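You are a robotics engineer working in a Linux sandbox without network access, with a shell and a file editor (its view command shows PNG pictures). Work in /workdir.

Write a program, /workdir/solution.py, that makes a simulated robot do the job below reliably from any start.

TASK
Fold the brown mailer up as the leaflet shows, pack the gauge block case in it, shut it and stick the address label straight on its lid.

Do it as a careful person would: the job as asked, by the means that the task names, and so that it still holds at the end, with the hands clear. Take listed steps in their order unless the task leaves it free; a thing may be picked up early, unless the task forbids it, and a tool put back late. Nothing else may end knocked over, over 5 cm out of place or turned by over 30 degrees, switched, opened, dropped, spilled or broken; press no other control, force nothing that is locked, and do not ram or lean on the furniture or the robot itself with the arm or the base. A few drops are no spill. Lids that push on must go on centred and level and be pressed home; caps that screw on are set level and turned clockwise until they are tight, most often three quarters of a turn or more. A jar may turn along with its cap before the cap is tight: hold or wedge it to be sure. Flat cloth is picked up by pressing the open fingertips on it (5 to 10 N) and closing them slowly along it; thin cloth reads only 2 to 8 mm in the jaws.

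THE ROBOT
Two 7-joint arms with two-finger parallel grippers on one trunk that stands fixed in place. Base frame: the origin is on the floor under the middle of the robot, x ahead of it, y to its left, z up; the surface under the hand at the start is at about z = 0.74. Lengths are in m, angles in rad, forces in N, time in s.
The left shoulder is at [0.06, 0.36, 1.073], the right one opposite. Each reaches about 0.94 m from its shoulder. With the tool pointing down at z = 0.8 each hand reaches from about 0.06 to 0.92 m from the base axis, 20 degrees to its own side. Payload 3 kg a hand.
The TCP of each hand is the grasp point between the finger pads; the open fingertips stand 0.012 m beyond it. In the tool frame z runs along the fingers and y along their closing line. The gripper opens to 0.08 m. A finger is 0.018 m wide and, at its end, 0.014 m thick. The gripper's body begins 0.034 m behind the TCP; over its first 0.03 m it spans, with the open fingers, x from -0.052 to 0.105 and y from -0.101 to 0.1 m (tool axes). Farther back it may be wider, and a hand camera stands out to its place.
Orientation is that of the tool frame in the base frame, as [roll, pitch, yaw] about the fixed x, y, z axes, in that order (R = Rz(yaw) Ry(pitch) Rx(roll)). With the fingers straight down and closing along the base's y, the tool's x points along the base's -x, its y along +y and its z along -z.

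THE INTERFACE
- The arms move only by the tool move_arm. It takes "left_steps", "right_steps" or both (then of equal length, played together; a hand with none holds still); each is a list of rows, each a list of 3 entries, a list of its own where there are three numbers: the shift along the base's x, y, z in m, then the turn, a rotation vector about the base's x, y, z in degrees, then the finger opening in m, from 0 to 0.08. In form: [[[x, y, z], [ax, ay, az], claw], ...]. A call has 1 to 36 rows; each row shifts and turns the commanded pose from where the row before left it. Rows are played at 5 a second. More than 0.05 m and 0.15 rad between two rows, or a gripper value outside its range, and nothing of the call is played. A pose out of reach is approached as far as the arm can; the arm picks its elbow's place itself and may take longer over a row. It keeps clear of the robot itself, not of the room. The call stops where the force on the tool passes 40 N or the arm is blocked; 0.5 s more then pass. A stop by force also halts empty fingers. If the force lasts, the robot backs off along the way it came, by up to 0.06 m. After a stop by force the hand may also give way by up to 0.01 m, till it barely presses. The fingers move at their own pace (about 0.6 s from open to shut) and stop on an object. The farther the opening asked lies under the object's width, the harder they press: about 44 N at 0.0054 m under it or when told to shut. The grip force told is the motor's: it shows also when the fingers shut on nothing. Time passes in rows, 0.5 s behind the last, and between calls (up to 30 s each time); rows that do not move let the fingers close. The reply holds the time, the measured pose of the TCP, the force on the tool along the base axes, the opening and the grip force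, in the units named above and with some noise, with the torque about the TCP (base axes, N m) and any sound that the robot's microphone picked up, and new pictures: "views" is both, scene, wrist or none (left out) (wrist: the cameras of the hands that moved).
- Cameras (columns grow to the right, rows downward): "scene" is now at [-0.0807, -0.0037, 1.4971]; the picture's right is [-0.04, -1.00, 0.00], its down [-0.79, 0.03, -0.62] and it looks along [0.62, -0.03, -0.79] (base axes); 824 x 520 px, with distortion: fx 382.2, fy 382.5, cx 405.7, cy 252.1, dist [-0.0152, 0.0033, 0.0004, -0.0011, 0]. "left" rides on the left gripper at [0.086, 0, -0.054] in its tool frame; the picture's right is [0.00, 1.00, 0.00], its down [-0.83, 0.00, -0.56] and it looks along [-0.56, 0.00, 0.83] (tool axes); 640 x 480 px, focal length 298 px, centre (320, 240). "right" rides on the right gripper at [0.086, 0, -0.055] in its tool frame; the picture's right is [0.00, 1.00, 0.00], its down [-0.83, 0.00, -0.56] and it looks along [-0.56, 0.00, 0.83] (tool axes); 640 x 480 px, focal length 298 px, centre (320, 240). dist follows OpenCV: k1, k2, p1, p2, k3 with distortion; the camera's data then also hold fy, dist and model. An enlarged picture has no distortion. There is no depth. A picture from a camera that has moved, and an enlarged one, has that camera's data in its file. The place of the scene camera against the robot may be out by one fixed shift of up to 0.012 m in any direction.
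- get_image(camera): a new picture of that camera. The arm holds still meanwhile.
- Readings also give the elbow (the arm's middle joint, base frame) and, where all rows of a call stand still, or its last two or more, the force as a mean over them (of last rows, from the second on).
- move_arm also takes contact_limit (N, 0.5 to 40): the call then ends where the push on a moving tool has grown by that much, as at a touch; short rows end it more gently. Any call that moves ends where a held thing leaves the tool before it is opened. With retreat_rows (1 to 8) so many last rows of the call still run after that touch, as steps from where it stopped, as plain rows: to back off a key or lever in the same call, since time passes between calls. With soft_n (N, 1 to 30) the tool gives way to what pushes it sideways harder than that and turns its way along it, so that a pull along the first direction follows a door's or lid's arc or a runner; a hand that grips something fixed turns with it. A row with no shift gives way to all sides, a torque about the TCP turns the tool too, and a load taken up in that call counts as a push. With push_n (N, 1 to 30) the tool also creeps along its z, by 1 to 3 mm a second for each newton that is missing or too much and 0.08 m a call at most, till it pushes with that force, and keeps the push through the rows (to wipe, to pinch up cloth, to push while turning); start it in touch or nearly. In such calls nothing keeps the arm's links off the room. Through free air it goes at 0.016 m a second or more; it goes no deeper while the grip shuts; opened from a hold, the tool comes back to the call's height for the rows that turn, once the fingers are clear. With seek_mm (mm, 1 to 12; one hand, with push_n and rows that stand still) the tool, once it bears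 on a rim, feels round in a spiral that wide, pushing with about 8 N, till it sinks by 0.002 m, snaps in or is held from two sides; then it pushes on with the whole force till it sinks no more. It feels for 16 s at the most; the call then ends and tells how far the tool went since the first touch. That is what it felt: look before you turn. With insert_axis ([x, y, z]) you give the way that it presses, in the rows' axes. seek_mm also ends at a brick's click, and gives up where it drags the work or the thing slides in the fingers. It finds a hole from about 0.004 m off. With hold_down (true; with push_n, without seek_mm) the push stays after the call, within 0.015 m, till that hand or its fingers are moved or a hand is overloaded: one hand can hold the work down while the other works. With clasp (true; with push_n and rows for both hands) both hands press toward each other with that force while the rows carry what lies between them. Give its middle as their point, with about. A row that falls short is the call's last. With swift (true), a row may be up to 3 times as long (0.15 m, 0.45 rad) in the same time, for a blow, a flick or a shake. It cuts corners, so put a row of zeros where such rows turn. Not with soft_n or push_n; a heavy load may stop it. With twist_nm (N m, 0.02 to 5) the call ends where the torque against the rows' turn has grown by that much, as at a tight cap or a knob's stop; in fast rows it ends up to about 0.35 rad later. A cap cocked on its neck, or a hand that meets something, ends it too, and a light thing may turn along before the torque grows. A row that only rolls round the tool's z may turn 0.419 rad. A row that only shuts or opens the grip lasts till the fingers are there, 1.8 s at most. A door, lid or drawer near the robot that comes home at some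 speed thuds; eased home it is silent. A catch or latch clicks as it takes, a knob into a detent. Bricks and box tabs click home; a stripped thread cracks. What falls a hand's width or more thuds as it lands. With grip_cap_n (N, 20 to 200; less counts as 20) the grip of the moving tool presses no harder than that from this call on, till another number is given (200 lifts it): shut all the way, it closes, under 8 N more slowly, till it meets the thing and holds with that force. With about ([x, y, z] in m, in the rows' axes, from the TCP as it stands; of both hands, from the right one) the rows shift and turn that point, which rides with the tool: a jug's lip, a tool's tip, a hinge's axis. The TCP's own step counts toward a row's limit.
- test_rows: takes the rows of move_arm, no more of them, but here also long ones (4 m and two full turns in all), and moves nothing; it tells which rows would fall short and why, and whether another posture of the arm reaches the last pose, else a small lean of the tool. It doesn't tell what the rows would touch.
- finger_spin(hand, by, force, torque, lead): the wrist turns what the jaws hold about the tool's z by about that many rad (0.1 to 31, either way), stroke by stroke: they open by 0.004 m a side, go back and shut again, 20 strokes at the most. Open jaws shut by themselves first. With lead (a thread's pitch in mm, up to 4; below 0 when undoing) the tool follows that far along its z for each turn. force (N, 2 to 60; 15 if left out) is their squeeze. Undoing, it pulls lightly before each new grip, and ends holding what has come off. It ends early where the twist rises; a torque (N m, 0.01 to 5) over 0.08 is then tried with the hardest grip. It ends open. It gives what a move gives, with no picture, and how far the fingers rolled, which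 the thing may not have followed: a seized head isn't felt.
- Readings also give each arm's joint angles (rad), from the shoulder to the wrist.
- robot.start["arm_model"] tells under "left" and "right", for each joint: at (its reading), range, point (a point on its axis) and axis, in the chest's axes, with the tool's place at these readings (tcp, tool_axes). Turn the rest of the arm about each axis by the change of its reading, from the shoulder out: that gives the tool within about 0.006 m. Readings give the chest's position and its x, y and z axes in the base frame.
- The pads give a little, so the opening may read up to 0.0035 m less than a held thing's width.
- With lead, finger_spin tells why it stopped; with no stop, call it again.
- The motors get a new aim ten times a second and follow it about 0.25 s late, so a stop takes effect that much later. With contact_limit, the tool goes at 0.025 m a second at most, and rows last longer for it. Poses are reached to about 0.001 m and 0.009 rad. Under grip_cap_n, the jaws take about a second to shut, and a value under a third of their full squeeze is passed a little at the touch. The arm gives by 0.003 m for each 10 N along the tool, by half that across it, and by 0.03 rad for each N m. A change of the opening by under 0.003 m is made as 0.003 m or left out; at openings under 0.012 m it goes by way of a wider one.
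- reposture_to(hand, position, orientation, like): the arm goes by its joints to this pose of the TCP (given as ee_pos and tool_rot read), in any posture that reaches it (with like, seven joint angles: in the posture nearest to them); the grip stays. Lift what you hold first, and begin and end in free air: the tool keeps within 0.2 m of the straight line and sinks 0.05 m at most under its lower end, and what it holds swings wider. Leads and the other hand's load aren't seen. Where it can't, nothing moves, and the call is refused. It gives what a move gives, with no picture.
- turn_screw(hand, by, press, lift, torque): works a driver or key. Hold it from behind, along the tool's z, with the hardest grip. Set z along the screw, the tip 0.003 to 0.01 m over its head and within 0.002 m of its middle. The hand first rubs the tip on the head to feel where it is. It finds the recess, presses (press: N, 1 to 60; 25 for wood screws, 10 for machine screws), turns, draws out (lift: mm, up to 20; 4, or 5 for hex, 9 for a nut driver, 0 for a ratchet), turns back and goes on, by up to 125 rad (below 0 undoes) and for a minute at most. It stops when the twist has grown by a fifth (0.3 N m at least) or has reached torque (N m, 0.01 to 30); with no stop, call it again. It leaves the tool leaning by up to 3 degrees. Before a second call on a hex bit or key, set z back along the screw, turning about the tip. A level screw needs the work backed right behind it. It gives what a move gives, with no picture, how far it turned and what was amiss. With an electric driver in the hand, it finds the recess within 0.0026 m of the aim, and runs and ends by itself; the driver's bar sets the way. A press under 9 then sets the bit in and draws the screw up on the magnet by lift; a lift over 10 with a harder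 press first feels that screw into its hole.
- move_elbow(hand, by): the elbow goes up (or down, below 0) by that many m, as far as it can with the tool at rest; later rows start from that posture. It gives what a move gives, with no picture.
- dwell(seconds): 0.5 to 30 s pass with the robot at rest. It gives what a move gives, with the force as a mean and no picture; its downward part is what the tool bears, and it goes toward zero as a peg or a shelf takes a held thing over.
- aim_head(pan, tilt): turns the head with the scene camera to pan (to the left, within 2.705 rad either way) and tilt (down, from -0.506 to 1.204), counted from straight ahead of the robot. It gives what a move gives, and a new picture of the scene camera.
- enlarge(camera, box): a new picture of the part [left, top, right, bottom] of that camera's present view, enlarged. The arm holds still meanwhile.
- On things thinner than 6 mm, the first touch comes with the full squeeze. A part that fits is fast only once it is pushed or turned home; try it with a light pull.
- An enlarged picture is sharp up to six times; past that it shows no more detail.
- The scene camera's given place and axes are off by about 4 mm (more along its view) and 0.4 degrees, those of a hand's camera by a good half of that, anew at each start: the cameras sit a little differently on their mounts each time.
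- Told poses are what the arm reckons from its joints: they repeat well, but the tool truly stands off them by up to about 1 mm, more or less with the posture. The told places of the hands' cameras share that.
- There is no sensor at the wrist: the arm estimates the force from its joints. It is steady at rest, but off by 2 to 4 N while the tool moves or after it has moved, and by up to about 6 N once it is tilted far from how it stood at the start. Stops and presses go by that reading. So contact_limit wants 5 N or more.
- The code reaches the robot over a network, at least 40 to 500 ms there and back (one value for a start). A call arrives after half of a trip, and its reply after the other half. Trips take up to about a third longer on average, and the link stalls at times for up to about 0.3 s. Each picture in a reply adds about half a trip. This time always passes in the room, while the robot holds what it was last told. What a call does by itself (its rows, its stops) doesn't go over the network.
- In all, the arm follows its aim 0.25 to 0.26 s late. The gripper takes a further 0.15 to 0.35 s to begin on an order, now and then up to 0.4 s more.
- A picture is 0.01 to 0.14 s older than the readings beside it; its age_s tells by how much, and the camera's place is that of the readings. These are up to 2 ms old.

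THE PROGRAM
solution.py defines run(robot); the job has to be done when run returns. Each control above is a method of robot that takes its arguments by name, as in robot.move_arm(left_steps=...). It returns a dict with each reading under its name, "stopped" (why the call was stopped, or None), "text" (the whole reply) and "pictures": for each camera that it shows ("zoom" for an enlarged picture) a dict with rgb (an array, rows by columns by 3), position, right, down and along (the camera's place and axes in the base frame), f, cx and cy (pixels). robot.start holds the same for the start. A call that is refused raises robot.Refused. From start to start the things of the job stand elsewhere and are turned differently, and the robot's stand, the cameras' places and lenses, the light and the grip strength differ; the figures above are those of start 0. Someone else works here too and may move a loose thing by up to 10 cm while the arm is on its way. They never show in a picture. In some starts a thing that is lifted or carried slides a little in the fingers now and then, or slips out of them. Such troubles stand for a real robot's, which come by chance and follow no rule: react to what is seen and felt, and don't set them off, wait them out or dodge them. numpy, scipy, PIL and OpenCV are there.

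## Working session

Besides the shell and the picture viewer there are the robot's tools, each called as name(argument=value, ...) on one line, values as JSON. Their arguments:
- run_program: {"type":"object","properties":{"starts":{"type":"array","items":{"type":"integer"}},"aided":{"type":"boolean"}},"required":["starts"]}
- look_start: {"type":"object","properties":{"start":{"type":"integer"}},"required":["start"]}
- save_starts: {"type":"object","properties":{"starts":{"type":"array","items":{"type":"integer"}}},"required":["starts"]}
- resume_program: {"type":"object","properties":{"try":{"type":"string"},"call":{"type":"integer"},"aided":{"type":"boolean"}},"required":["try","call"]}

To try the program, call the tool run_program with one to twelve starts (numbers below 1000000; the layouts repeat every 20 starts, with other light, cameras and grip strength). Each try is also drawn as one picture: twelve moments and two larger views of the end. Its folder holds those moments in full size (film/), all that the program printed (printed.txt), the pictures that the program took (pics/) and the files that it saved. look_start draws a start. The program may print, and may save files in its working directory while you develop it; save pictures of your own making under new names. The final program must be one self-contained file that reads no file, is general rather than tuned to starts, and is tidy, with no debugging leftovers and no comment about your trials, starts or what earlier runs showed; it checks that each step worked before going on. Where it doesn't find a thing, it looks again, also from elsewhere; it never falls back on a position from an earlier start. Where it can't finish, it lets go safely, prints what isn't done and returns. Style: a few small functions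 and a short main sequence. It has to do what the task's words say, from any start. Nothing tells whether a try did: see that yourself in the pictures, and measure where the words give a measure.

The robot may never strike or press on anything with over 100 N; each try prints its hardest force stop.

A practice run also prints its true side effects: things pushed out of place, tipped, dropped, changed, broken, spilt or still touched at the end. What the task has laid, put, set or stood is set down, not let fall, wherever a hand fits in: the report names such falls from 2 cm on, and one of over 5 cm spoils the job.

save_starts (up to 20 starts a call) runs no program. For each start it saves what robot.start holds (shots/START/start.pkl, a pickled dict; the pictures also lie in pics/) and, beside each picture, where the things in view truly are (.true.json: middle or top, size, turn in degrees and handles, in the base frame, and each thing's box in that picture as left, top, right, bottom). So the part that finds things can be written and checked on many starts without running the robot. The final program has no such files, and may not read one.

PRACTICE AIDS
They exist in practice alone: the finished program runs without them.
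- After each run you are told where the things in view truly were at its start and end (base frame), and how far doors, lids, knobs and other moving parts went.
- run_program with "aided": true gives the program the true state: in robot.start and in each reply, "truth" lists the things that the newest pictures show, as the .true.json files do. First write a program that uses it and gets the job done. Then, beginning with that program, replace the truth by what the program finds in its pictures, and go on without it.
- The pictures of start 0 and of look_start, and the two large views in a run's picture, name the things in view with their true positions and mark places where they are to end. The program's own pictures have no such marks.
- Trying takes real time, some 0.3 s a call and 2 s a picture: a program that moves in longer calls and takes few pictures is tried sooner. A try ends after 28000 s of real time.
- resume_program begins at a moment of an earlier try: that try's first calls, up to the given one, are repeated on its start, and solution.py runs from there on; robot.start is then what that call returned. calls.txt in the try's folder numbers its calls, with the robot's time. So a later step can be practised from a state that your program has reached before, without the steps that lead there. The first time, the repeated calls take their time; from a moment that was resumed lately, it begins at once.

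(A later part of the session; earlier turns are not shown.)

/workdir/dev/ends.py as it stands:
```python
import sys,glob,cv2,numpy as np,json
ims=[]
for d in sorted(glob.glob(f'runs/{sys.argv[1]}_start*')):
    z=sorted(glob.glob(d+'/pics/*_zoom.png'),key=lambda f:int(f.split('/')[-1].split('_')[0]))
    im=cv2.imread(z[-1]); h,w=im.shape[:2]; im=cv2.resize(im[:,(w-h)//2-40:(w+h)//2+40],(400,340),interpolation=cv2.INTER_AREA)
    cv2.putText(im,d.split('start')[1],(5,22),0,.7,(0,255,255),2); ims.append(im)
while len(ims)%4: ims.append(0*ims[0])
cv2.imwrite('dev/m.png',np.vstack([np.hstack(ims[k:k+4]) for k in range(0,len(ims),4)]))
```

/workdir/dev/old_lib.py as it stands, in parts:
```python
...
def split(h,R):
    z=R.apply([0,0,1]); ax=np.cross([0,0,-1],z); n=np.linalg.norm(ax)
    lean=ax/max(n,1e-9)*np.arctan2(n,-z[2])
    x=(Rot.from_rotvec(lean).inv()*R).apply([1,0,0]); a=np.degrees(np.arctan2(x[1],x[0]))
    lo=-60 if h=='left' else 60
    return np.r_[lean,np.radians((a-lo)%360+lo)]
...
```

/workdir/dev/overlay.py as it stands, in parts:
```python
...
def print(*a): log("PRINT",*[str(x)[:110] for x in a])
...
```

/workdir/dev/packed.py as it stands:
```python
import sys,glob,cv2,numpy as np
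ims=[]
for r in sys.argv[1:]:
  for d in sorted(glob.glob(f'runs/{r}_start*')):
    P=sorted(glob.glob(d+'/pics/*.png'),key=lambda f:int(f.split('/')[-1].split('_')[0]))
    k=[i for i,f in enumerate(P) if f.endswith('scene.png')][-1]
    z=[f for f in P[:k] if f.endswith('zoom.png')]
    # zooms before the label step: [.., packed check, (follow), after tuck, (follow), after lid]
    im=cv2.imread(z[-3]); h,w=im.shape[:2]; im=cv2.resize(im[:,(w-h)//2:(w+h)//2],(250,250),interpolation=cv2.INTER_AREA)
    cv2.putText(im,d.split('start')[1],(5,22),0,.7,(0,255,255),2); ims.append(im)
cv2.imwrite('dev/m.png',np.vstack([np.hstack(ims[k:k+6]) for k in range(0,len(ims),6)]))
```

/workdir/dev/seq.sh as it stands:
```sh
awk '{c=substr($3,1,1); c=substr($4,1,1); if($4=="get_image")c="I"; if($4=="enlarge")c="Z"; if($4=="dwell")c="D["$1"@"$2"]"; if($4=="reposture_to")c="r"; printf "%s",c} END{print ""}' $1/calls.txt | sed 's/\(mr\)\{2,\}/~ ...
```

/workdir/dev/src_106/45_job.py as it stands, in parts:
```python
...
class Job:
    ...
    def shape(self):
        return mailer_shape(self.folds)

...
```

run_program(starts=[240,242,243,244,245,246], aided=false)

```text
start 240: the program ran to its end; ended at 1577 s after 899 calls; force stops 0; side effects: none; picture: runs/107_start240/film.png
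truly, at the start (base frame, m): brown mailer middle [0.465, -0.039, 0.741], turned -104.0 degrees; gauge block case middle [0.558, -0.265, 0.752], turned -106.0 degrees; brown mailer inside top [0.469, -0.04, 0.743], turned -104.0 degrees; address label middle [0.559, 0.198, 0.815], turned -59.0 degrees; label feeder middle [0.596, 0.221, 0.777], turned -59.0 degrees; brown mailer left inner wall middle [0.506, 0.124, 0.741], turned to 0.0 degrees (shut 90.0, open 0.0); brown mailer left wall top middle [0.499, 0.097, 0.741], turned to 0.0 degrees (shut 90.0, open 0.0); brown mailer left outer wall middle [0.492, 0.07, 0.741], turned to -0.0 degrees (shut 90.0, open 0.0); brown mailer left back ear middle [0.564, 0.046, 0.741], turned to 0.0 degrees (shut 90.0, open 0.0); brown mailer left front ear middle [0.418, 0.083, 0.741], turned to -0.0 degrees (shut 90.0, open 0.0); brown mailer right inner wall middle [0.424, -0.202, 0.741], turned to 0.0 degrees (shut 90.0, open 0.0); brown mailer right wall top middle [0.43, -0.176, 0.741], turned to 0.0 degrees (shut 90.0, open 0.0); brown mailer right back ear middle [0.512, -0.162, 0.741], turned to 0.0 degrees (shut 90.0, open 0.0); small round plug gauge middle [0.48, -0.407, 0.786], turned -90.0 degrees; brown mailer right outer wall middle [0.437, -0.149, 0.741], turned to -0.0 degrees (shut 90.0, open 0.0); triangle plug gauge middle [0.536, -0.407, 0.786], turned -90.0 degrees
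truly, at the end (base frame, m): brown mailer middle [0.463, -0.041, 0.741], turned -81.0 degrees; address label middle [0.465, -0.061, 0.79], turned -81.0 degrees; square plug gauge middle [0.424, -0.407, 0.786], turned -90.0 degrees; small round plug gauge middle [0.48, -0.407, 0.786], turned -90.0 degrees; triangle plug gauge middle [0.536, -0.407, 0.786], turned -90.0 degrees; valve block middle [0.498, -0.562, 0.753], turned -90.0 degrees; gauge holder middle [0.508, -0.407, 0.748], turned -90.0 degrees; large round plug gauge middle [0.592, -0.407, 0.786], turned -90.0 degrees; label feeder middle [0.596, 0.22, 0.777], turned -59.0 degrees; brown mailer right wall top middle [0.476, -0.125, 0.791], turned to 89.0 degrees (shut 90.0, open 0.0); brown mailer right front ear middle [0.446, -0.13, 0.765], turned to 89.4 degrees (shut 90.0, open 0.0)
truly, parts that move: brown mailer left inner wall turns from 90 (shut) to 0 (open) degrees: 0 at the start, 0 to 129.5 on the way, 94.6 at the end; brown mailer left wall top turns from 90 (shut) to 0 (open) degrees: 0 at the start, -0.6 to 87.4 on the way, 84.5 at the end; brown mailer left outer wall turns from 90 (shut) to 0 (open) degrees: -0 at the start, -0 to 90.6 on the way, 89.4 at the end; brown mailer left back ear turns from 90 (shut) to 0 (open) degrees: 0 at the start, -27.6 to 150 on the way, 89.4 at the end; brown mailer left front ear turns from 90 (shut) to 0 (open) degrees: -0 at the start, -28.4 to 151.1 on the way, 89.4 at the end; brown mailer right inner wall turns from 90 (shut) to 0 (open) degrees: 0 at the start, 0 to 108.6 on the way, 90.2 at the end; brown mailer right wall top turns from 90 (shut) to 0 (open) degrees: 0 at the start, 0 to 98.8 on the way, 89 at the end; brown mailer right back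 ear turns from 90 (shut) to 0 (open) degrees: 0 at the start, -27.6 to 150.9 on the way, 89.4 at the end
The mailer is folded, packed, shut and labelled.

start 242: the program ran to its end; ended at 1393 s after 727 calls; force stops 0; side effects: none; picture: runs/107_start242/film.png
truly, at the start (base frame, m): brown mailer middle [0.54, -0.134, 0.741], turned -63.0 degrees; gauge block case middle [0.811, -0.262, 0.752], turned 168.0 degrees; brown mailer inside top [0.544, -0.133, 0.743], turned -63.0 degrees; address label middle [0.688, 0.26, 0.815], turned -79.0 degrees; label feeder middle [0.731, 0.268, 0.777], turned -79.0 degrees; small round plug gauge middle [0.58, -0.357, 0.786], turned -90.0 degrees; square plug gauge middle [0.524, -0.357, 0.786], turned -90.0 degrees; triangle plug gauge middle [0.636, -0.357, 0.786], turned -90.0 degrees; brown mailer left lid wing middle [0.633, 0.02, 0.741], turned to 0.0 degrees (shut 90.0, open 0.0); large round plug gauge middle [0.692, -0.357, 0.786], turned -90.0 degrees; brown mailer left back ear middle [0.558, -0.004, 0.741], turned to 0.0 degrees (shut 90.0, open 0.0); gauge holder middle [0.608, -0.357, 0.748], turned -90.0 degrees; brown mailer left inner wall middle [0.463, 0.015, 0.741], turned to 0.0 degrees (shut 90.0, open 0.0); brown mailer tuck flap middle [0.739, -0.031, 0.741], turned to -0.0 degrees (shut 90.0, open 0.0); valve block middle [0.598, -0.512, 0.753], turned -90.0 degrees; brown mailer left wall top middle [0.475, -0.009, 0.741], turned to 0.0 degrees (shut 90.0, open 0.0)
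truly, at the end (base frame, m): brown mailer middle [0.513, 0.028, 0.741], turned -90.0 degrees; address label middle [0.512, 0.008, 0.79], turned -91.0 degrees; square plug gauge middle [0.524, -0.357, 0.786], turned -90.0 degrees; small round plug gauge middle [0.58, -0.357, 0.786], turned -90.0 degrees; valve block middle [0.598, -0.512, 0.753], turned -90.0 degrees; triangle plug gauge middle [0.636, -0.357, 0.786], turned -90.0 degrees; gauge holder middle [0.608, -0.357, 0.748], turned -90.0 degrees; large round plug gauge middle [0.692, -0.357, 0.786], turned -90.0 degrees
truly, parts that move: brown mailer left lid wing turns from 90 (shut) to 0 (open) degrees: 0 at the start, 0 to 154.1 on the way, 90.7 at the end; brown mailer left back ear turns from 90 (shut) to 0 (open) degrees: 0 at the start, -26.4 to 150.7 on the way, 89.4 at the end; brown mailer left inner wall turns from 90 (shut) to 0 (open) degrees: 0 at the start, 0 to 113.3 on the way, 92.5 at the end; brown mailer tuck flap turns from 90 (shut) to 0 (open) degrees: -0 at the start, -0 to 109.5 on the way, 87.9 at the end; brown mailer left wall top turns from 90 (shut) to 0 (open) degrees: 0 at the start, -0.7 to 88.5 on the way, 86.6 at the end; brown mailer right inner wall turns from 90 (shut) to 0 (open) degrees: 0 at the start, 0 to 109.7 on the way, 90.4 at the end; brown mailer right wall top turns from 90 (shut) to 0 (open) degrees: 0 at the start, 0 to 98.1 on the way, 88.7 at the end; brown mailer right front ear turns from 90 (shut) to 0 (open) degrees: -0 at the start, -38.8 to 152 on the way, 89.4 at the end
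The mailer is folded, packed, shut and labelled.

start 243: the program ran to its end; ended at 1294 s after 752 calls; force stops 0; side effects: none; picture: runs/107_start243/film.png
truly, at the start (base frame, m): brown mailer middle [0.439, 0.055, 0.741], turned -91.0 degrees; gauge block case middle [0.638, -0.16, 0.752], turned 154.0 degrees; brown mailer inside top [0.443, 0.055, 0.743], turned -91.0 degrees; address label middle [0.587, 0.318, 0.815], turned -95.0 degrees; label feeder middle [0.629, 0.314, 0.777], turned -95.0 degrees; large round plug gauge middle [0.592, -0.357, 0.786], turned -90.0 degrees; triangle plug gauge middle [0.536, -0.357, 0.786], turned -90.0 degrees; brown mailer right lid wing middle [0.591, -0.043, 0.741], turned to 0.0 degrees (shut 90.0, open 0.0); brown mailer left inner wall middle [0.442, 0.223, 0.741], turned to 0.0 degrees (shut 90.0, open 0.0); brown mailer right back ear middle [0.512, -0.054, 0.741], turned to 0.0 degrees (shut 90.0, open 0.0); small round plug gauge middle [0.48, -0.357, 0.786], turned -90.0 degrees; brown mailer left back ear middle [0.516, 0.161, 0.741], turned to 0.0 degrees (shut 90.0, open 0.0); brown mailer left wall top middle [0.441, 0.196, 0.741], turned to 0.0 degrees (shut 90.0, open 0.0); brown mailer left lid wing middle [0.594, 0.146, 0.741], turned to 0.0 degrees (shut 90.0, open 0.0); brown mailer left outer wall middle [0.441, 0.168, 0.741], turned to -0.0 degrees (shut 90.0, open 0.0); mailer leaflet middle [0.859, -0.003, 0.873], turned -83.0 degrees
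truly, at the end (base frame, m): brown mailer middle [0.421, 0.09, 0.741], turned -73.0 degrees; address label middle [0.422, 0.069, 0.791], turned -73.0 degrees; square plug gauge middle [0.424, -0.357, 0.786], turned -90.0 degrees; small round plug gauge middle [0.48, -0.357, 0.786], turned -90.0 degrees; valve block middle [0.498, -0.512, 0.753], turned -90.0 degrees; triangle plug gauge middle [0.536, -0.357, 0.786], turned -90.0 degrees; gauge holder middle [0.508, -0.357, 0.748], turned -90.0 degrees; large round plug gauge middle [0.592, -0.357, 0.786], turned -90.0 degrees; label feeder middle [0.629, 0.314, 0.777], turned -95.0 degrees; brown mailer left wall top middle [0.397, 0.172, 0.791], turned to 84.0 degrees (shut 90.0, open 0.0); brown mailer left outer wall middle [0.396, 0.175, 0.766], turned to 89.4 degrees (shut 90.0, open 0.0); brown mailer left inner wall middle [0.398, 0.168, 0.767], turned to 95.1 degrees (shut 90.0, open 0.0); brown mailer left lid wing middle [0.399, 0.164, 0.77], turned to 90.1 degrees (shut 90.0, open 0.0); brown mailer left front ear middle [0.368, 0.163, 0.765], turned to 89.4 degrees (shut 90.0, open 0.0)
truly, parts that move: brown mailer right lid wing turns from 90 (shut) to 0 (open) degrees: 0 at the start, 0 to 154.5 on the way, 90.8 at the end; brown mailer left inner wall turns from 90 (shut) to 0 (open) degrees: 0 at the start, 0 to 128 on the way, 95.1 at the end; brown mailer right back ear turns from 90 (shut) to 0 (open) degrees: 0 at the start, -26.7 to 149.6 on the way, 89.4 at the end; brown mailer left back ear turns from 90 (shut) to 0 (open) degrees: 0 at the start, -26.7 to 151.4 on the way, 89.4 at the end; brown mailer left wall top turns from 90 (shut) to 0 (open) degrees: 0 at the start, -0.7 to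 86.3 on the way, 84 at the end; brown mailer left lid wing turns from 90 (shut) to 0 (open) degrees: 0 at the start, 0 to 155.2 on the way, 90.1 at the end; brown mailer left outer wall turns from 90 (shut) to 0 (open) degrees: -0 at the start, -0.1 to 90.5 on the way, 89.4 at the end; brown mailer right inner wall turns from 90 (shut) to 0 (open) degrees: 0 at the start, 0 to 130.9 on the way, 92.5 at the end
The mailer is folded, packed, shut and labelled.

start 244: the program ran to its end; ended at 1362 s after 784 calls; force stops 0; side effects: none; picture: runs/107_start244/film.png
truly, at the start (base frame, m): brown mailer middle [0.485, -0.147, 0.741], turned -93.0 degrees; gauge block case middle [0.61, -0.372, 0.752], turned 55.0 degrees; brown mailer inside top [0.489, -0.147, 0.743], turned -93.0 degrees; address label middle [0.649, 0.134, 0.815], turned -103.0 degrees; brown mailer right inner wall middle [0.477, -0.315, 0.741], turned to 0.0 degrees (shut 90.0, open 0.0); brown mailer right wall top middle [0.478, -0.288, 0.741], turned to 0.0 degrees (shut 90.0, open 0.0); brown mailer right outer wall middle [0.479, -0.26, 0.741], turned to -0.0 degrees (shut 90.0, open 0.0); brown mailer right front ear middle [0.404, -0.251, 0.741], turned to -0.0 degrees (shut 90.0, open 0.0); brown mailer right back ear middle [0.555, -0.258, 0.741], turned to 0.0 degrees (shut 90.0, open 0.0); square plug gauge middle [0.474, -0.507, 0.786], turned -90.0 degrees; small round plug gauge middle [0.53, -0.507, 0.786], turned -90.0 degrees; brown mailer left inner wall middle [0.493, 0.021, 0.741], turned to 0.0 degrees (shut 90.0, open 0.0); brown mailer left wall top middle [0.491, -0.006, 0.741], turned to 0.0 degrees (shut 90.0, open 0.0); triangle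 plug gauge middle [0.586, -0.507, 0.786], turned -90.0 degrees; brown mailer left outer wall middle [0.49, -0.034, 0.741], turned to -0.0 degrees (shut 90.0, open 0.0); brown mailer left front ear middle [0.414, -0.036, 0.741], turned to -0.0 degrees (shut 90.0, open 0.0)
truly, at the end (base frame, m): brown mailer middle [0.509, -0.099, 0.741], turned -72.0 degrees; address label middle [0.507, -0.121, 0.789], turned -72.0 degrees; square plug gauge middle [0.474, -0.507, 0.786], turned -90.0 degrees; small round plug gauge middle [0.53, -0.507, 0.786], turned -90.0 degrees; triangle plug gauge middle [0.586, -0.507, 0.786], turned -90.0 degrees; gauge holder middle [0.558, -0.507, 0.748], turned -90.0 degrees; large round plug gauge middle [0.642, -0.507, 0.786], turned -90.0 degrees; valve block middle [0.548, -0.662, 0.753], turned -90.0 degrees; brown mailer right wall top middle [0.536, -0.18, 0.791], turned to 84.3 degrees (shut 90.0, open 0.0); brown mailer right front ear middle [0.507, -0.189, 0.765], turned to 89.4 degrees (shut 90.0, open 0.0); brown mailer right outer wall middle [0.537, -0.183, 0.766], turned to 89.4 degrees (shut 90.0, open 0.0); brown mailer right inner wall middle [0.534, -0.176, 0.767], turned to 94.8 degrees (shut 90.0, open 0.0); brown mailer right lid wing middle [0.533, -0.172, 0.77], turned to 91.0 degrees (shut 90.0, open 0.0)
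truly, parts that move: brown mailer right inner wall turns from 90 (shut) to 0 (open) degrees: 0 at the start, 0 to 135.4 on the way, 94.8 at the end; brown mailer right wall top turns from 90 (shut) to 0 (open) degrees: 0 at the start, 0 to 86.2 on the way, 84.3 at the end; brown mailer right outer wall turns from 90 (shut) to 0 (open) degrees: -0 at the start, -0.1 to 90.7 on the way, 89.4 at the end; brown mailer right front ear turns from 90 (shut) to 0 (open) degrees: -0 at the start, -35.9 to 153 on the way, 89.4 at the end; brown mailer right back ear turns from 90 (shut) to 0 (open) degrees: 0 at the start, -27.9 to 153.6 on the way, 89.4 at the end; brown mailer left inner wall turns from 90 (shut) to 0 (open) degrees: 0 at the start, 0 to 128.5 on the way, 97.5 at the end; brown mailer left wall top turns from 90 (shut) to 0 (open) degrees: 0 at the start, -0.6 to 84.8 on the way, 81.6 at the end; brown mailer left outer wall turns from 90 (shut) to 0 (open) degrees: -0 at the start, -0.1 to 90.6 on the way, 89.5 at the end
The mailer is folded, packed, shut and labelled.

start 245: the program ran to its end; ended at 1486 s after 779 calls; force stops 0; side effects: none; picture: runs/107_start245/film.png
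truly, at the start (base frame, m): brown mailer middle [0.49, -0.062, 0.741], turned -137.0 degrees; gauge block case middle [0.575, -0.328, 0.752], turned 11.0 degrees; brown mailer inside top [0.493, -0.065, 0.743], turned -137.0 degrees; address label middle [0.639, 0.133, 0.815], turned -96.0 degrees; small round plug gauge middle [0.53, -0.507, 0.786], turned -90.0 degrees; triangle plug gauge middle [0.586, -0.507, 0.786], turned -90.0 degrees; label feeder middle [0.681, 0.129, 0.777], turned -96.0 degrees; large round plug gauge middle [0.642, -0.507, 0.786], turned -90.0 degrees; square plug gauge middle [0.474, -0.507, 0.786], turned -90.0 degrees; brown mailer left front ear middle [0.518, 0.067, 0.741], turned to -0.0 degrees (shut 90.0, open 0.0); gauge holder middle [0.558, -0.507, 0.748], turned -90.0 degrees; brown mailer left inner wall middle [0.614, 0.052, 0.741], turned to 0.0 degrees (shut 90.0, open 0.0); brown mailer left wall top middle [0.594, 0.034, 0.741], turned to 0.0 degrees (shut 90.0, open 0.0); brown mailer left outer wall middle [0.573, 0.015, 0.741], turned to -0.0 degrees (shut 90.0, open 0.0); brown mailer right lid wing middle [0.524, -0.239, 0.741], turned to 0.0 degrees (shut 90.0, open 0.0); brown mailer left back ear middle [0.62, -0.045, 0.741], turned to 0.0 degrees (shut 90.0, open 0.0)
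truly, at the end (base frame, m): brown mailer middle [0.499, -0.071, 0.741], turned -69.0 degrees; address label middle [0.505, -0.09, 0.79], turned -70.0 degrees; square plug gauge middle [0.474, -0.507, 0.786], turned -90.0 degrees; small round plug gauge middle [0.53, -0.507, 0.786], turned -90.0 degrees; triangle plug gauge middle [0.586, -0.507, 0.786], turned -90.0 degrees; gauge holder middle [0.558, -0.507, 0.748], turned -90.0 degrees; large round plug gauge middle [0.642, -0.507, 0.786], turned -90.0 degrees; valve block middle [0.548, -0.662, 0.753], turned -90.0 degrees; brown mailer right front ear middle [0.502, -0.161, 0.765], turned to 89.4 degrees (shut 90.0, open 0.0); brown mailer right wall top middle [0.53, -0.15, 0.79], turned to 89.1 degrees (shut 90.0, open 0.0); brown mailer right outer wall middle [0.531, -0.153, 0.766], turned to 89.4 degrees (shut 90.0, open 0.0)
truly, parts that move: brown mailer left front ear turns from 90 (shut) to 0 (open) degrees: -0 at the start, -38.2 to 151.2 on the way, 89.4 at the end; brown mailer left inner wall turns from 90 (shut) to 0 (open) degrees: 0 at the start, 0 to 130.2 on the way, 94.5 at the end; brown mailer left wall top turns from 90 (shut) to 0 (open) degrees: 0 at the start, -0.7 to 86.6 on the way, 84.6 at the end; brown mailer left outer wall turns from 90 (shut) to 0 (open) degrees: -0 at the start, -0 to 90.7 on the way, 89.4 at the end; brown mailer right lid wing turns from 90 (shut) to 0 (open) degrees: 0 at the start, 0 to 153.5 on the way, 90.3 at the end; brown mailer left back ear turns from 90 (shut) to 0 (open) degrees: 0 at the start, -27.4 to 149.3 on the way, 89.4 at the end; brown mailer tuck flap turns from 90 (shut) to 0 (open) degrees: -0 at the start, -0 to 109.9 on the way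, 87.9 at the end; brown mailer lid turns from 90 (shut) to 0 (open) degrees: -0 at the start, -1.5 to 91.5 on the way, 91.5 at the end
The mailer is folded, packed, shut and labelled.

start 246: the program ran to its end; ended at 1596 s after 937 calls; force stops 1, the hardest at 40 N; side effects: none; picture: runs/107_start246/film.png
truly, at the start (base frame, m): brown mailer middle [0.375, -0.031, 0.741], turned -121.0 degrees; gauge block case middle [0.52, -0.303, 0.752], turned 168.0 degrees; brown mailer inside top [0.378, -0.033, 0.743], turned -121.0 degrees; address label middle [0.526, 0.205, 0.815], turned -95.0 degrees; label feeder middle [0.569, 0.201, 0.777], turned -95.0 degrees; brown mailer left inner wall middle [0.461, 0.114, 0.741], turned to 0.0 degrees (shut 90.0, open 0.0); brown mailer tuck flap middle [0.567, -0.146, 0.741], turned to -0.0 degrees (shut 90.0, open 0.0); mailer leaflet middle [0.764, -0.027, 0.873], turned -88.0 degrees; brown mailer left wall top middle [0.447, 0.09, 0.741], turned to 0.0 degrees (shut 90.0, open 0.0); large round plug gauge middle [0.542, -0.457, 0.786], turned -90.0 degrees; brown mailer right lid wing middle [0.458, -0.191, 0.741], turned to 0.0 degrees (shut 90.0, open 0.0); brown mailer lid middle [0.505, -0.109, 0.741], turned to -0.0 degrees (shut 90.0, open 0.0); brown mailer left back ear middle [0.495, 0.023, 0.741], turned to 0.0 degrees (shut 90.0, open 0.0); triangle plug gauge middle [0.486, -0.457, 0.786], turned -90.0 degrees; brown mailer left outer wall middle [0.433, 0.066, 0.741], turned to -0.0 degrees (shut 90.0, open 0.0); brown mailer left lid wing middle [0.555, -0.029, 0.741], turned to 0.0 degrees (shut 90.0, open 0.0)
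truly, at the end (base frame, m): brown mailer middle [0.442, -0.023, 0.741], turned -68.0 degrees; address label middle [0.449, -0.042, 0.79], turned -68.0 degrees; small round plug gauge middle [0.43, -0.457, 0.786], turned -90.0 degrees; square plug gauge middle [0.374, -0.457, 0.786], turned -90.0 degrees; triangle plug gauge middle [0.486, -0.457, 0.786], turned -90.0 degrees; large round plug gauge middle [0.542, -0.457, 0.786], turned -90.0 degrees; gauge holder middle [0.458, -0.457, 0.748], turned -90.0 degrees; valve block middle [0.448, -0.612, 0.753], turned -90.0 degrees; label feeder middle [0.569, 0.201, 0.777], turned -95.0 degrees
truly, parts that move: brown mailer left inner wall turns from 90 (shut) to 0 (open) degrees: 0 at the start, 0 to 131.3 on the way, 93.6 at the end; brown mailer tuck flap turns from 90 (shut) to 0 (open) degrees: -0 at the start, -0 to 111.3 on the way, 87.9 at the end; brown mailer left wall top turns from 90 (shut) to 0 (open) degrees: 0 at the start, -0.7 to 87.6 on the way, 85.5 at the end; brown mailer right lid wing turns from 90 (shut) to 0 (open) degrees: 0 at the start, 0 to 156.5 on the way, 91.9 at the end; brown mailer lid turns from 90 (shut) to 0 (open) degrees: -0 at the start, -1.3 to 91.5 on the way, 91.5 at the end; brown mailer left back ear turns from 90 (shut) to 0 (open) degrees: 0 at the start, -28.5 to 149.2 on the way, 89.4 at the end; brown mailer left outer wall turns from 90 (shut) to 0 (open) degrees: -0 at the start, -0.1 to 90.6 on the way, 89.4 at the end; brown mailer left lid wing turns from 90 (shut) to 0 (open) degrees: 0 at the start, 0 to 158.4 on the way, 93.2 at the end
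Trying to fold the left back ear: stopped in row 4 (left hand): the force on the tool passed its limit at 40 N (the readings are from after the stop); the commanded pose is now the measured one
The mailer is folded, packed, shut and labelled.
```

```bash
cd /workdir && python3 dev/ends.py 107 && cp dev/m.png dev/m0.png && python3 dev/packed.py 107 && cp dev/m.png dev/m1.png; for s in 240 242 243 244 245 246; do echo $s; bash dev/seq.sh runs/107_start$s | cut -c1-1500 | md5sum; done
```

```text
240
59055f6ee59ceeed5180484dcbe00f59  -
242
48e5228e820330f177abf83819512c4c  -
243
9bbeab836b0d664a67724b33aa564143  -
244
659d614381e608596210a071c1e2fbd5  -
245
e11cded36f879db087b7af18ea410786  -
246
ac3cd4fe5abe9eb8bee0d60c9ed1a1d2  -
```

View /workdir/dev/m0.png

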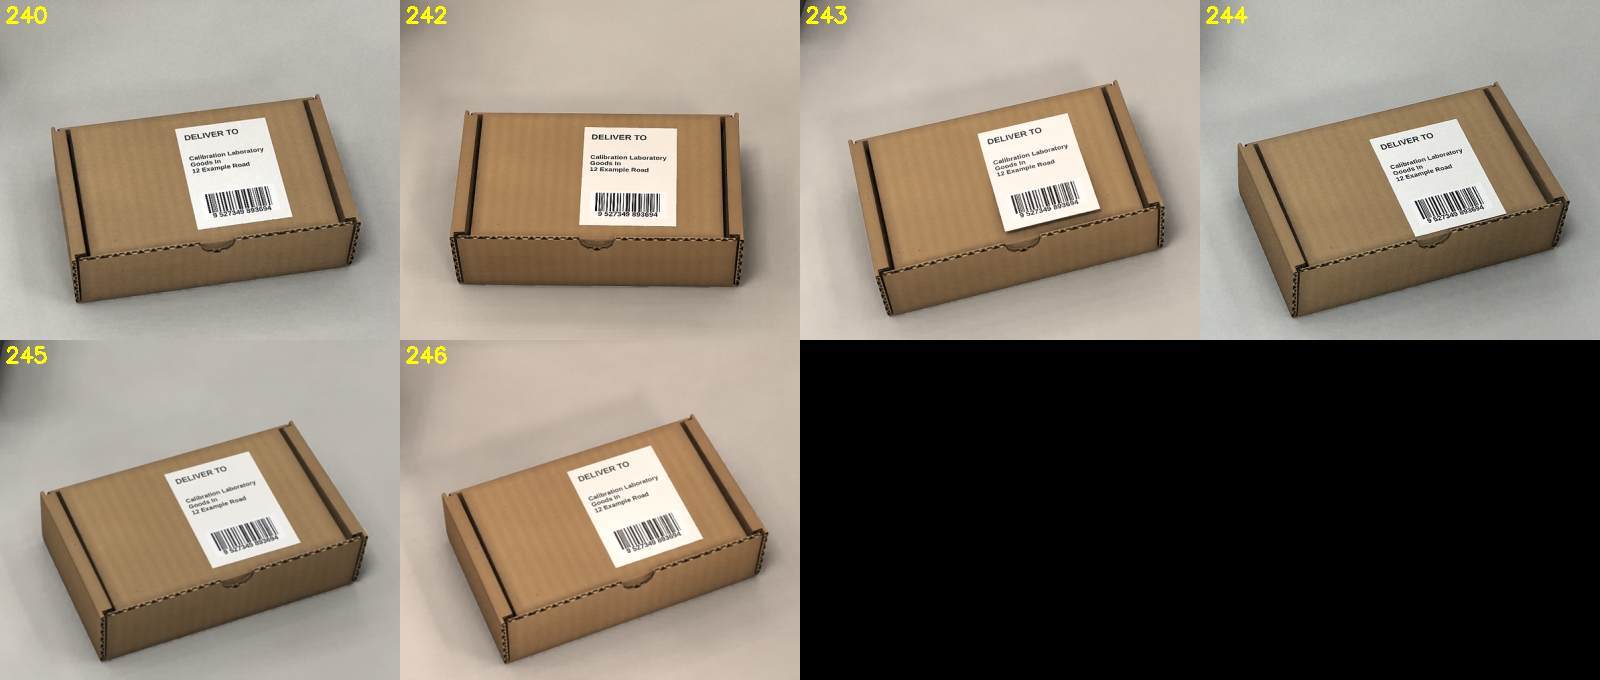

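View /workdir/dev/m1.png

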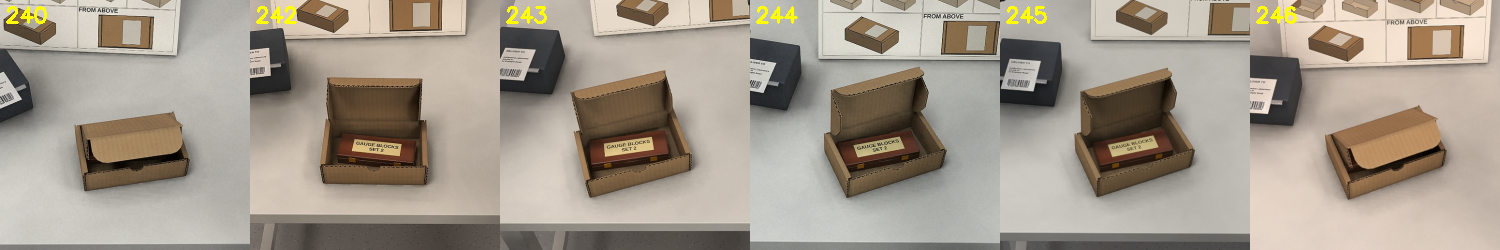

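```bash
cd /workdir && python3 - <<'E'
import cv2,numpy as np,glob
def last(s,k):
    z=sorted(glob.glob(f'runs/107_start{s}/pics/*.png'),key=lambda f:int(f.split('/')[-1].split('_')[0]))
    return z[-k:]
for s in (243,240,246): print(s,[f.split('/')[-1][:-4] for f in last(s,34)])
z=last(243,12)
ims=[]
for f in z:
    im=cv2.resize(cv2.imread(f),(480,340),interpolation=cv2.INTER_AREA); cv2.putText(im,f.split('/')[-1][:-4],(5,22),0,.7,(0,255,255),2); ims.append(im)
cv2.imwrite('dev/m.png',np.vstack([np.hstack(ims[k:k+4]) for k in range(0,12,4)]))
E
```

```text
243 ['660_right', '661_zoom', '662_zoom', '663_zoom', '670_right', '690_zoom', '691_left', '692_right', '693_zoom', '694_zoom', '700_right', '713_zoom', '714_left', '715_right', '716_zoom', '722_left', '741_zoom', '742_left', '743_right', '748_scene', '749_zoom', '753_left', '767_right', '778_zoom', '779_left', '780_right', '781_zoom', '782_zoom', '783_zoom', '790_right', '800_zoom', '801_left', '802_right', '803_zoom']
240 ['795_zoom', '801_left', '817_zoom', '818_left', '819_right', '825_right', '837_zoom', '838_left', '839_right', '840_zoom', '846_left', '865_zoom', '866_left', '867_right', '868_zoom', '874_left', '892_zoom', '893_left', '894_right', '899_scene', '900_zoom', '904_left', '918_right', '929_zoom', '930_left', '931_right', '932_zoom', '933_zoom', '934_zoom', '940_right', '951_zoom', '952_left', '953_right', '954_zoom']
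246 ['854_zoom', '855_left', '856_right', '857_zoom', '858_zoom', '864_right', '877_zoom', '878_left', '879_right', '880_zoom', '886_left', '905_zoom', '906_left', '907_right', '908_zoom', '914_left', '931_zoom', '932_left', '933_right', '939_scene', '940_zoom', '944_left', '958_right', '969_zoom', '970_left', '971_right', '972_zoom', '973_zoom', '974_zoom', '980_right', '991_zoom', '992_left', '993_right', '994_zoom']
```

View /workdir/dev/m.png

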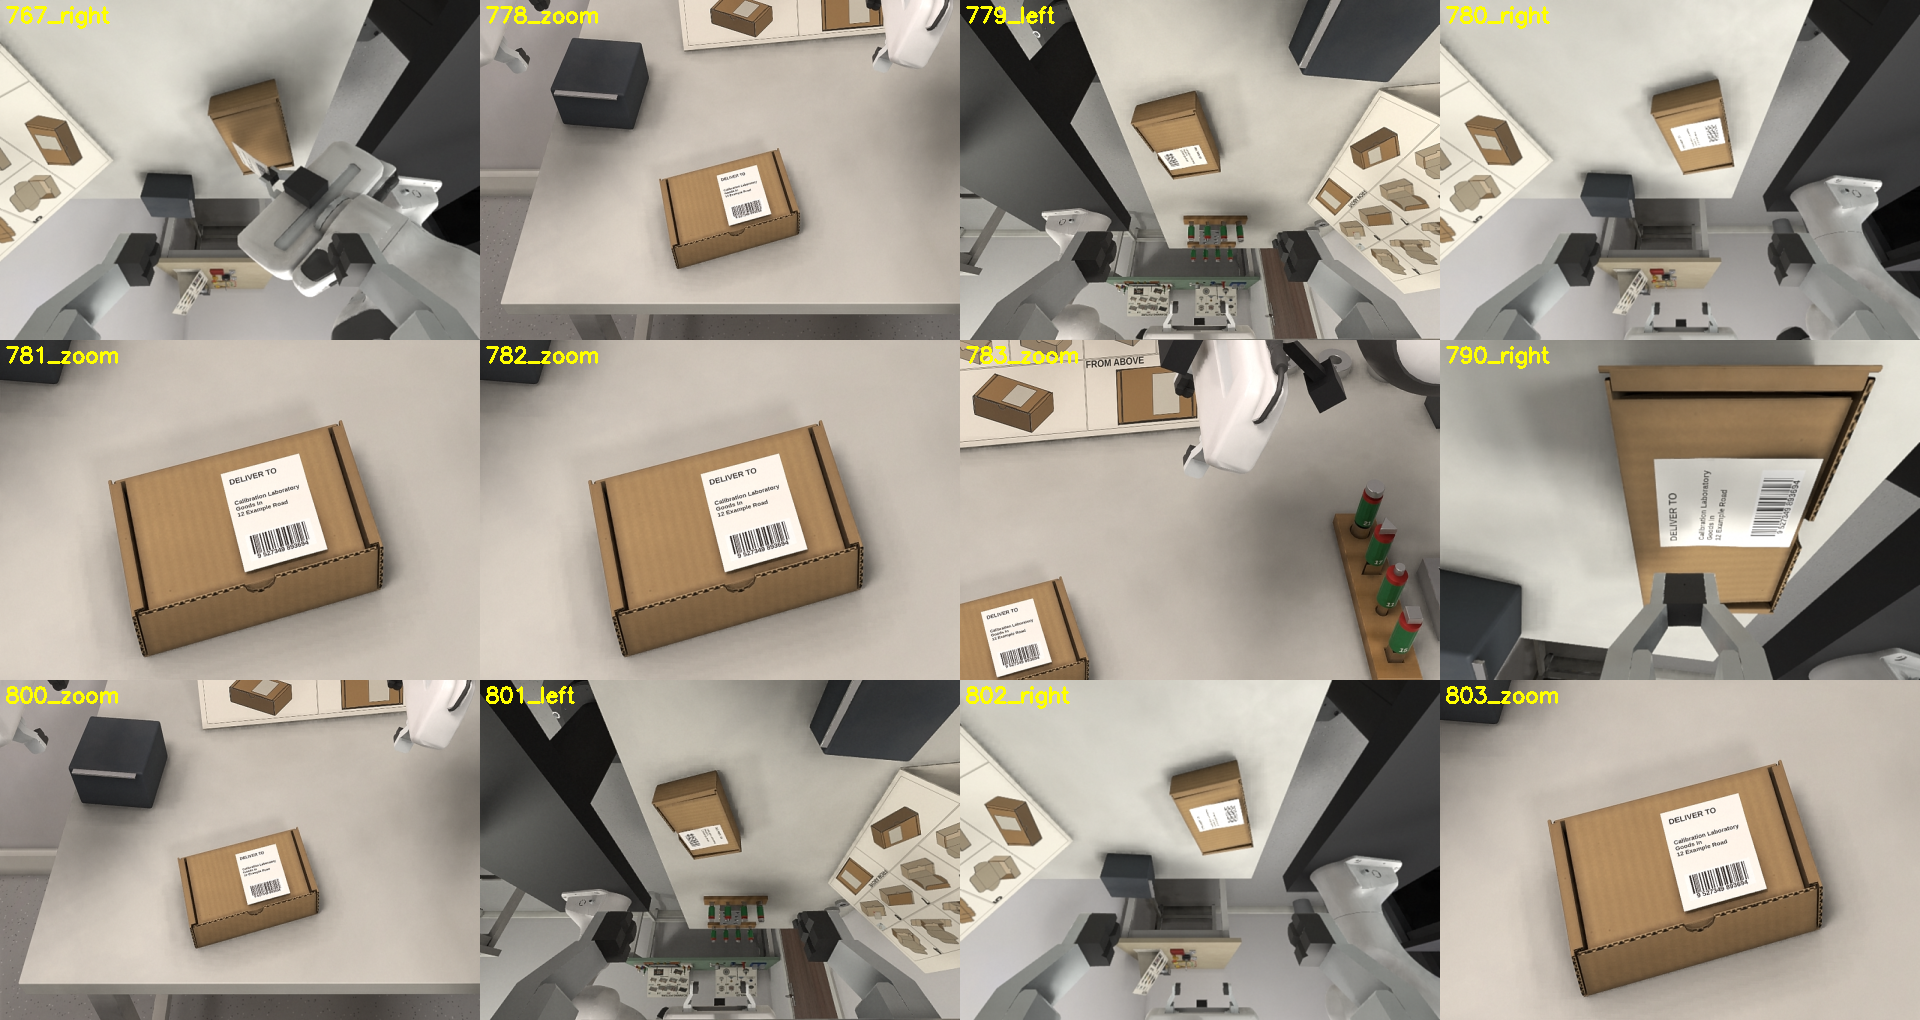

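```bash
cd /workdir && python3 - <<'E'
import cv2,numpy as np,glob
ims=[]
def lastz(d):
    return sorted(glob.glob(d+'/pics/*_zoom.png'),key=lambda f:int(f.split('/')[-1].split('_')[0]))
for d in ('runs/107_start243','runs/107_start240','runs/107_start244'):
    z=lastz(d); col=[]
    for f in (z[-4],z[-1]):
        im=cv2.imread(f); h,w=im.shape[:2]
        im=cv2.resize(im[int(h*.25):int(h*.85),int(w*.38):int(w*.82)],(640,552),interpolation=cv2.INTER_CUBIC); cv2.putText(im,d[-3:]+' '+f.split('/')[-1][:-4],(5,22),0,.7,(0,255,255),2); col.append(im)
    ims.append(np.vstack(col))
cv2.imwrite('dev/m.png',np.hstack(ims))
E
ls runs/107_start243/film; tail -22 runs/107_start243/calls.txt
```

```text
00_0s.png
01_39s.png
02_79s.png
03_115s.png
04_194s.png
05_312s.png
06_484s.png
07_632s.png
08_781s.png
09_921s.png
10_1102s.png
11_1294s.png
731 1250.1 s get_image
732 1251.2 s move_arm
733 1259.0 s move_arm
734 1266.8 s move_arm
735 1272.8 s move_arm
736 1274.8 s move_arm
737 1275.7 s move_arm
738 1277.3 s reposture_to
739 1278.7 s move_arm
740 1280.5 s reposture_to
741 1280.6 s enlarge
742 1280.9 s get_image
743 1281.1 s get_image
744 1284.3 s enlarge
745 1285.3 s move_arm
746 1287.8 s reposture_to
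747 1288.7 s move_arm
748 1290.2 s reposture_to
749 1291.0 s move_arm
750 1291.9 s reposture_to
751 1292.7 s move_arm
752 1293.5 s reposture_to
```

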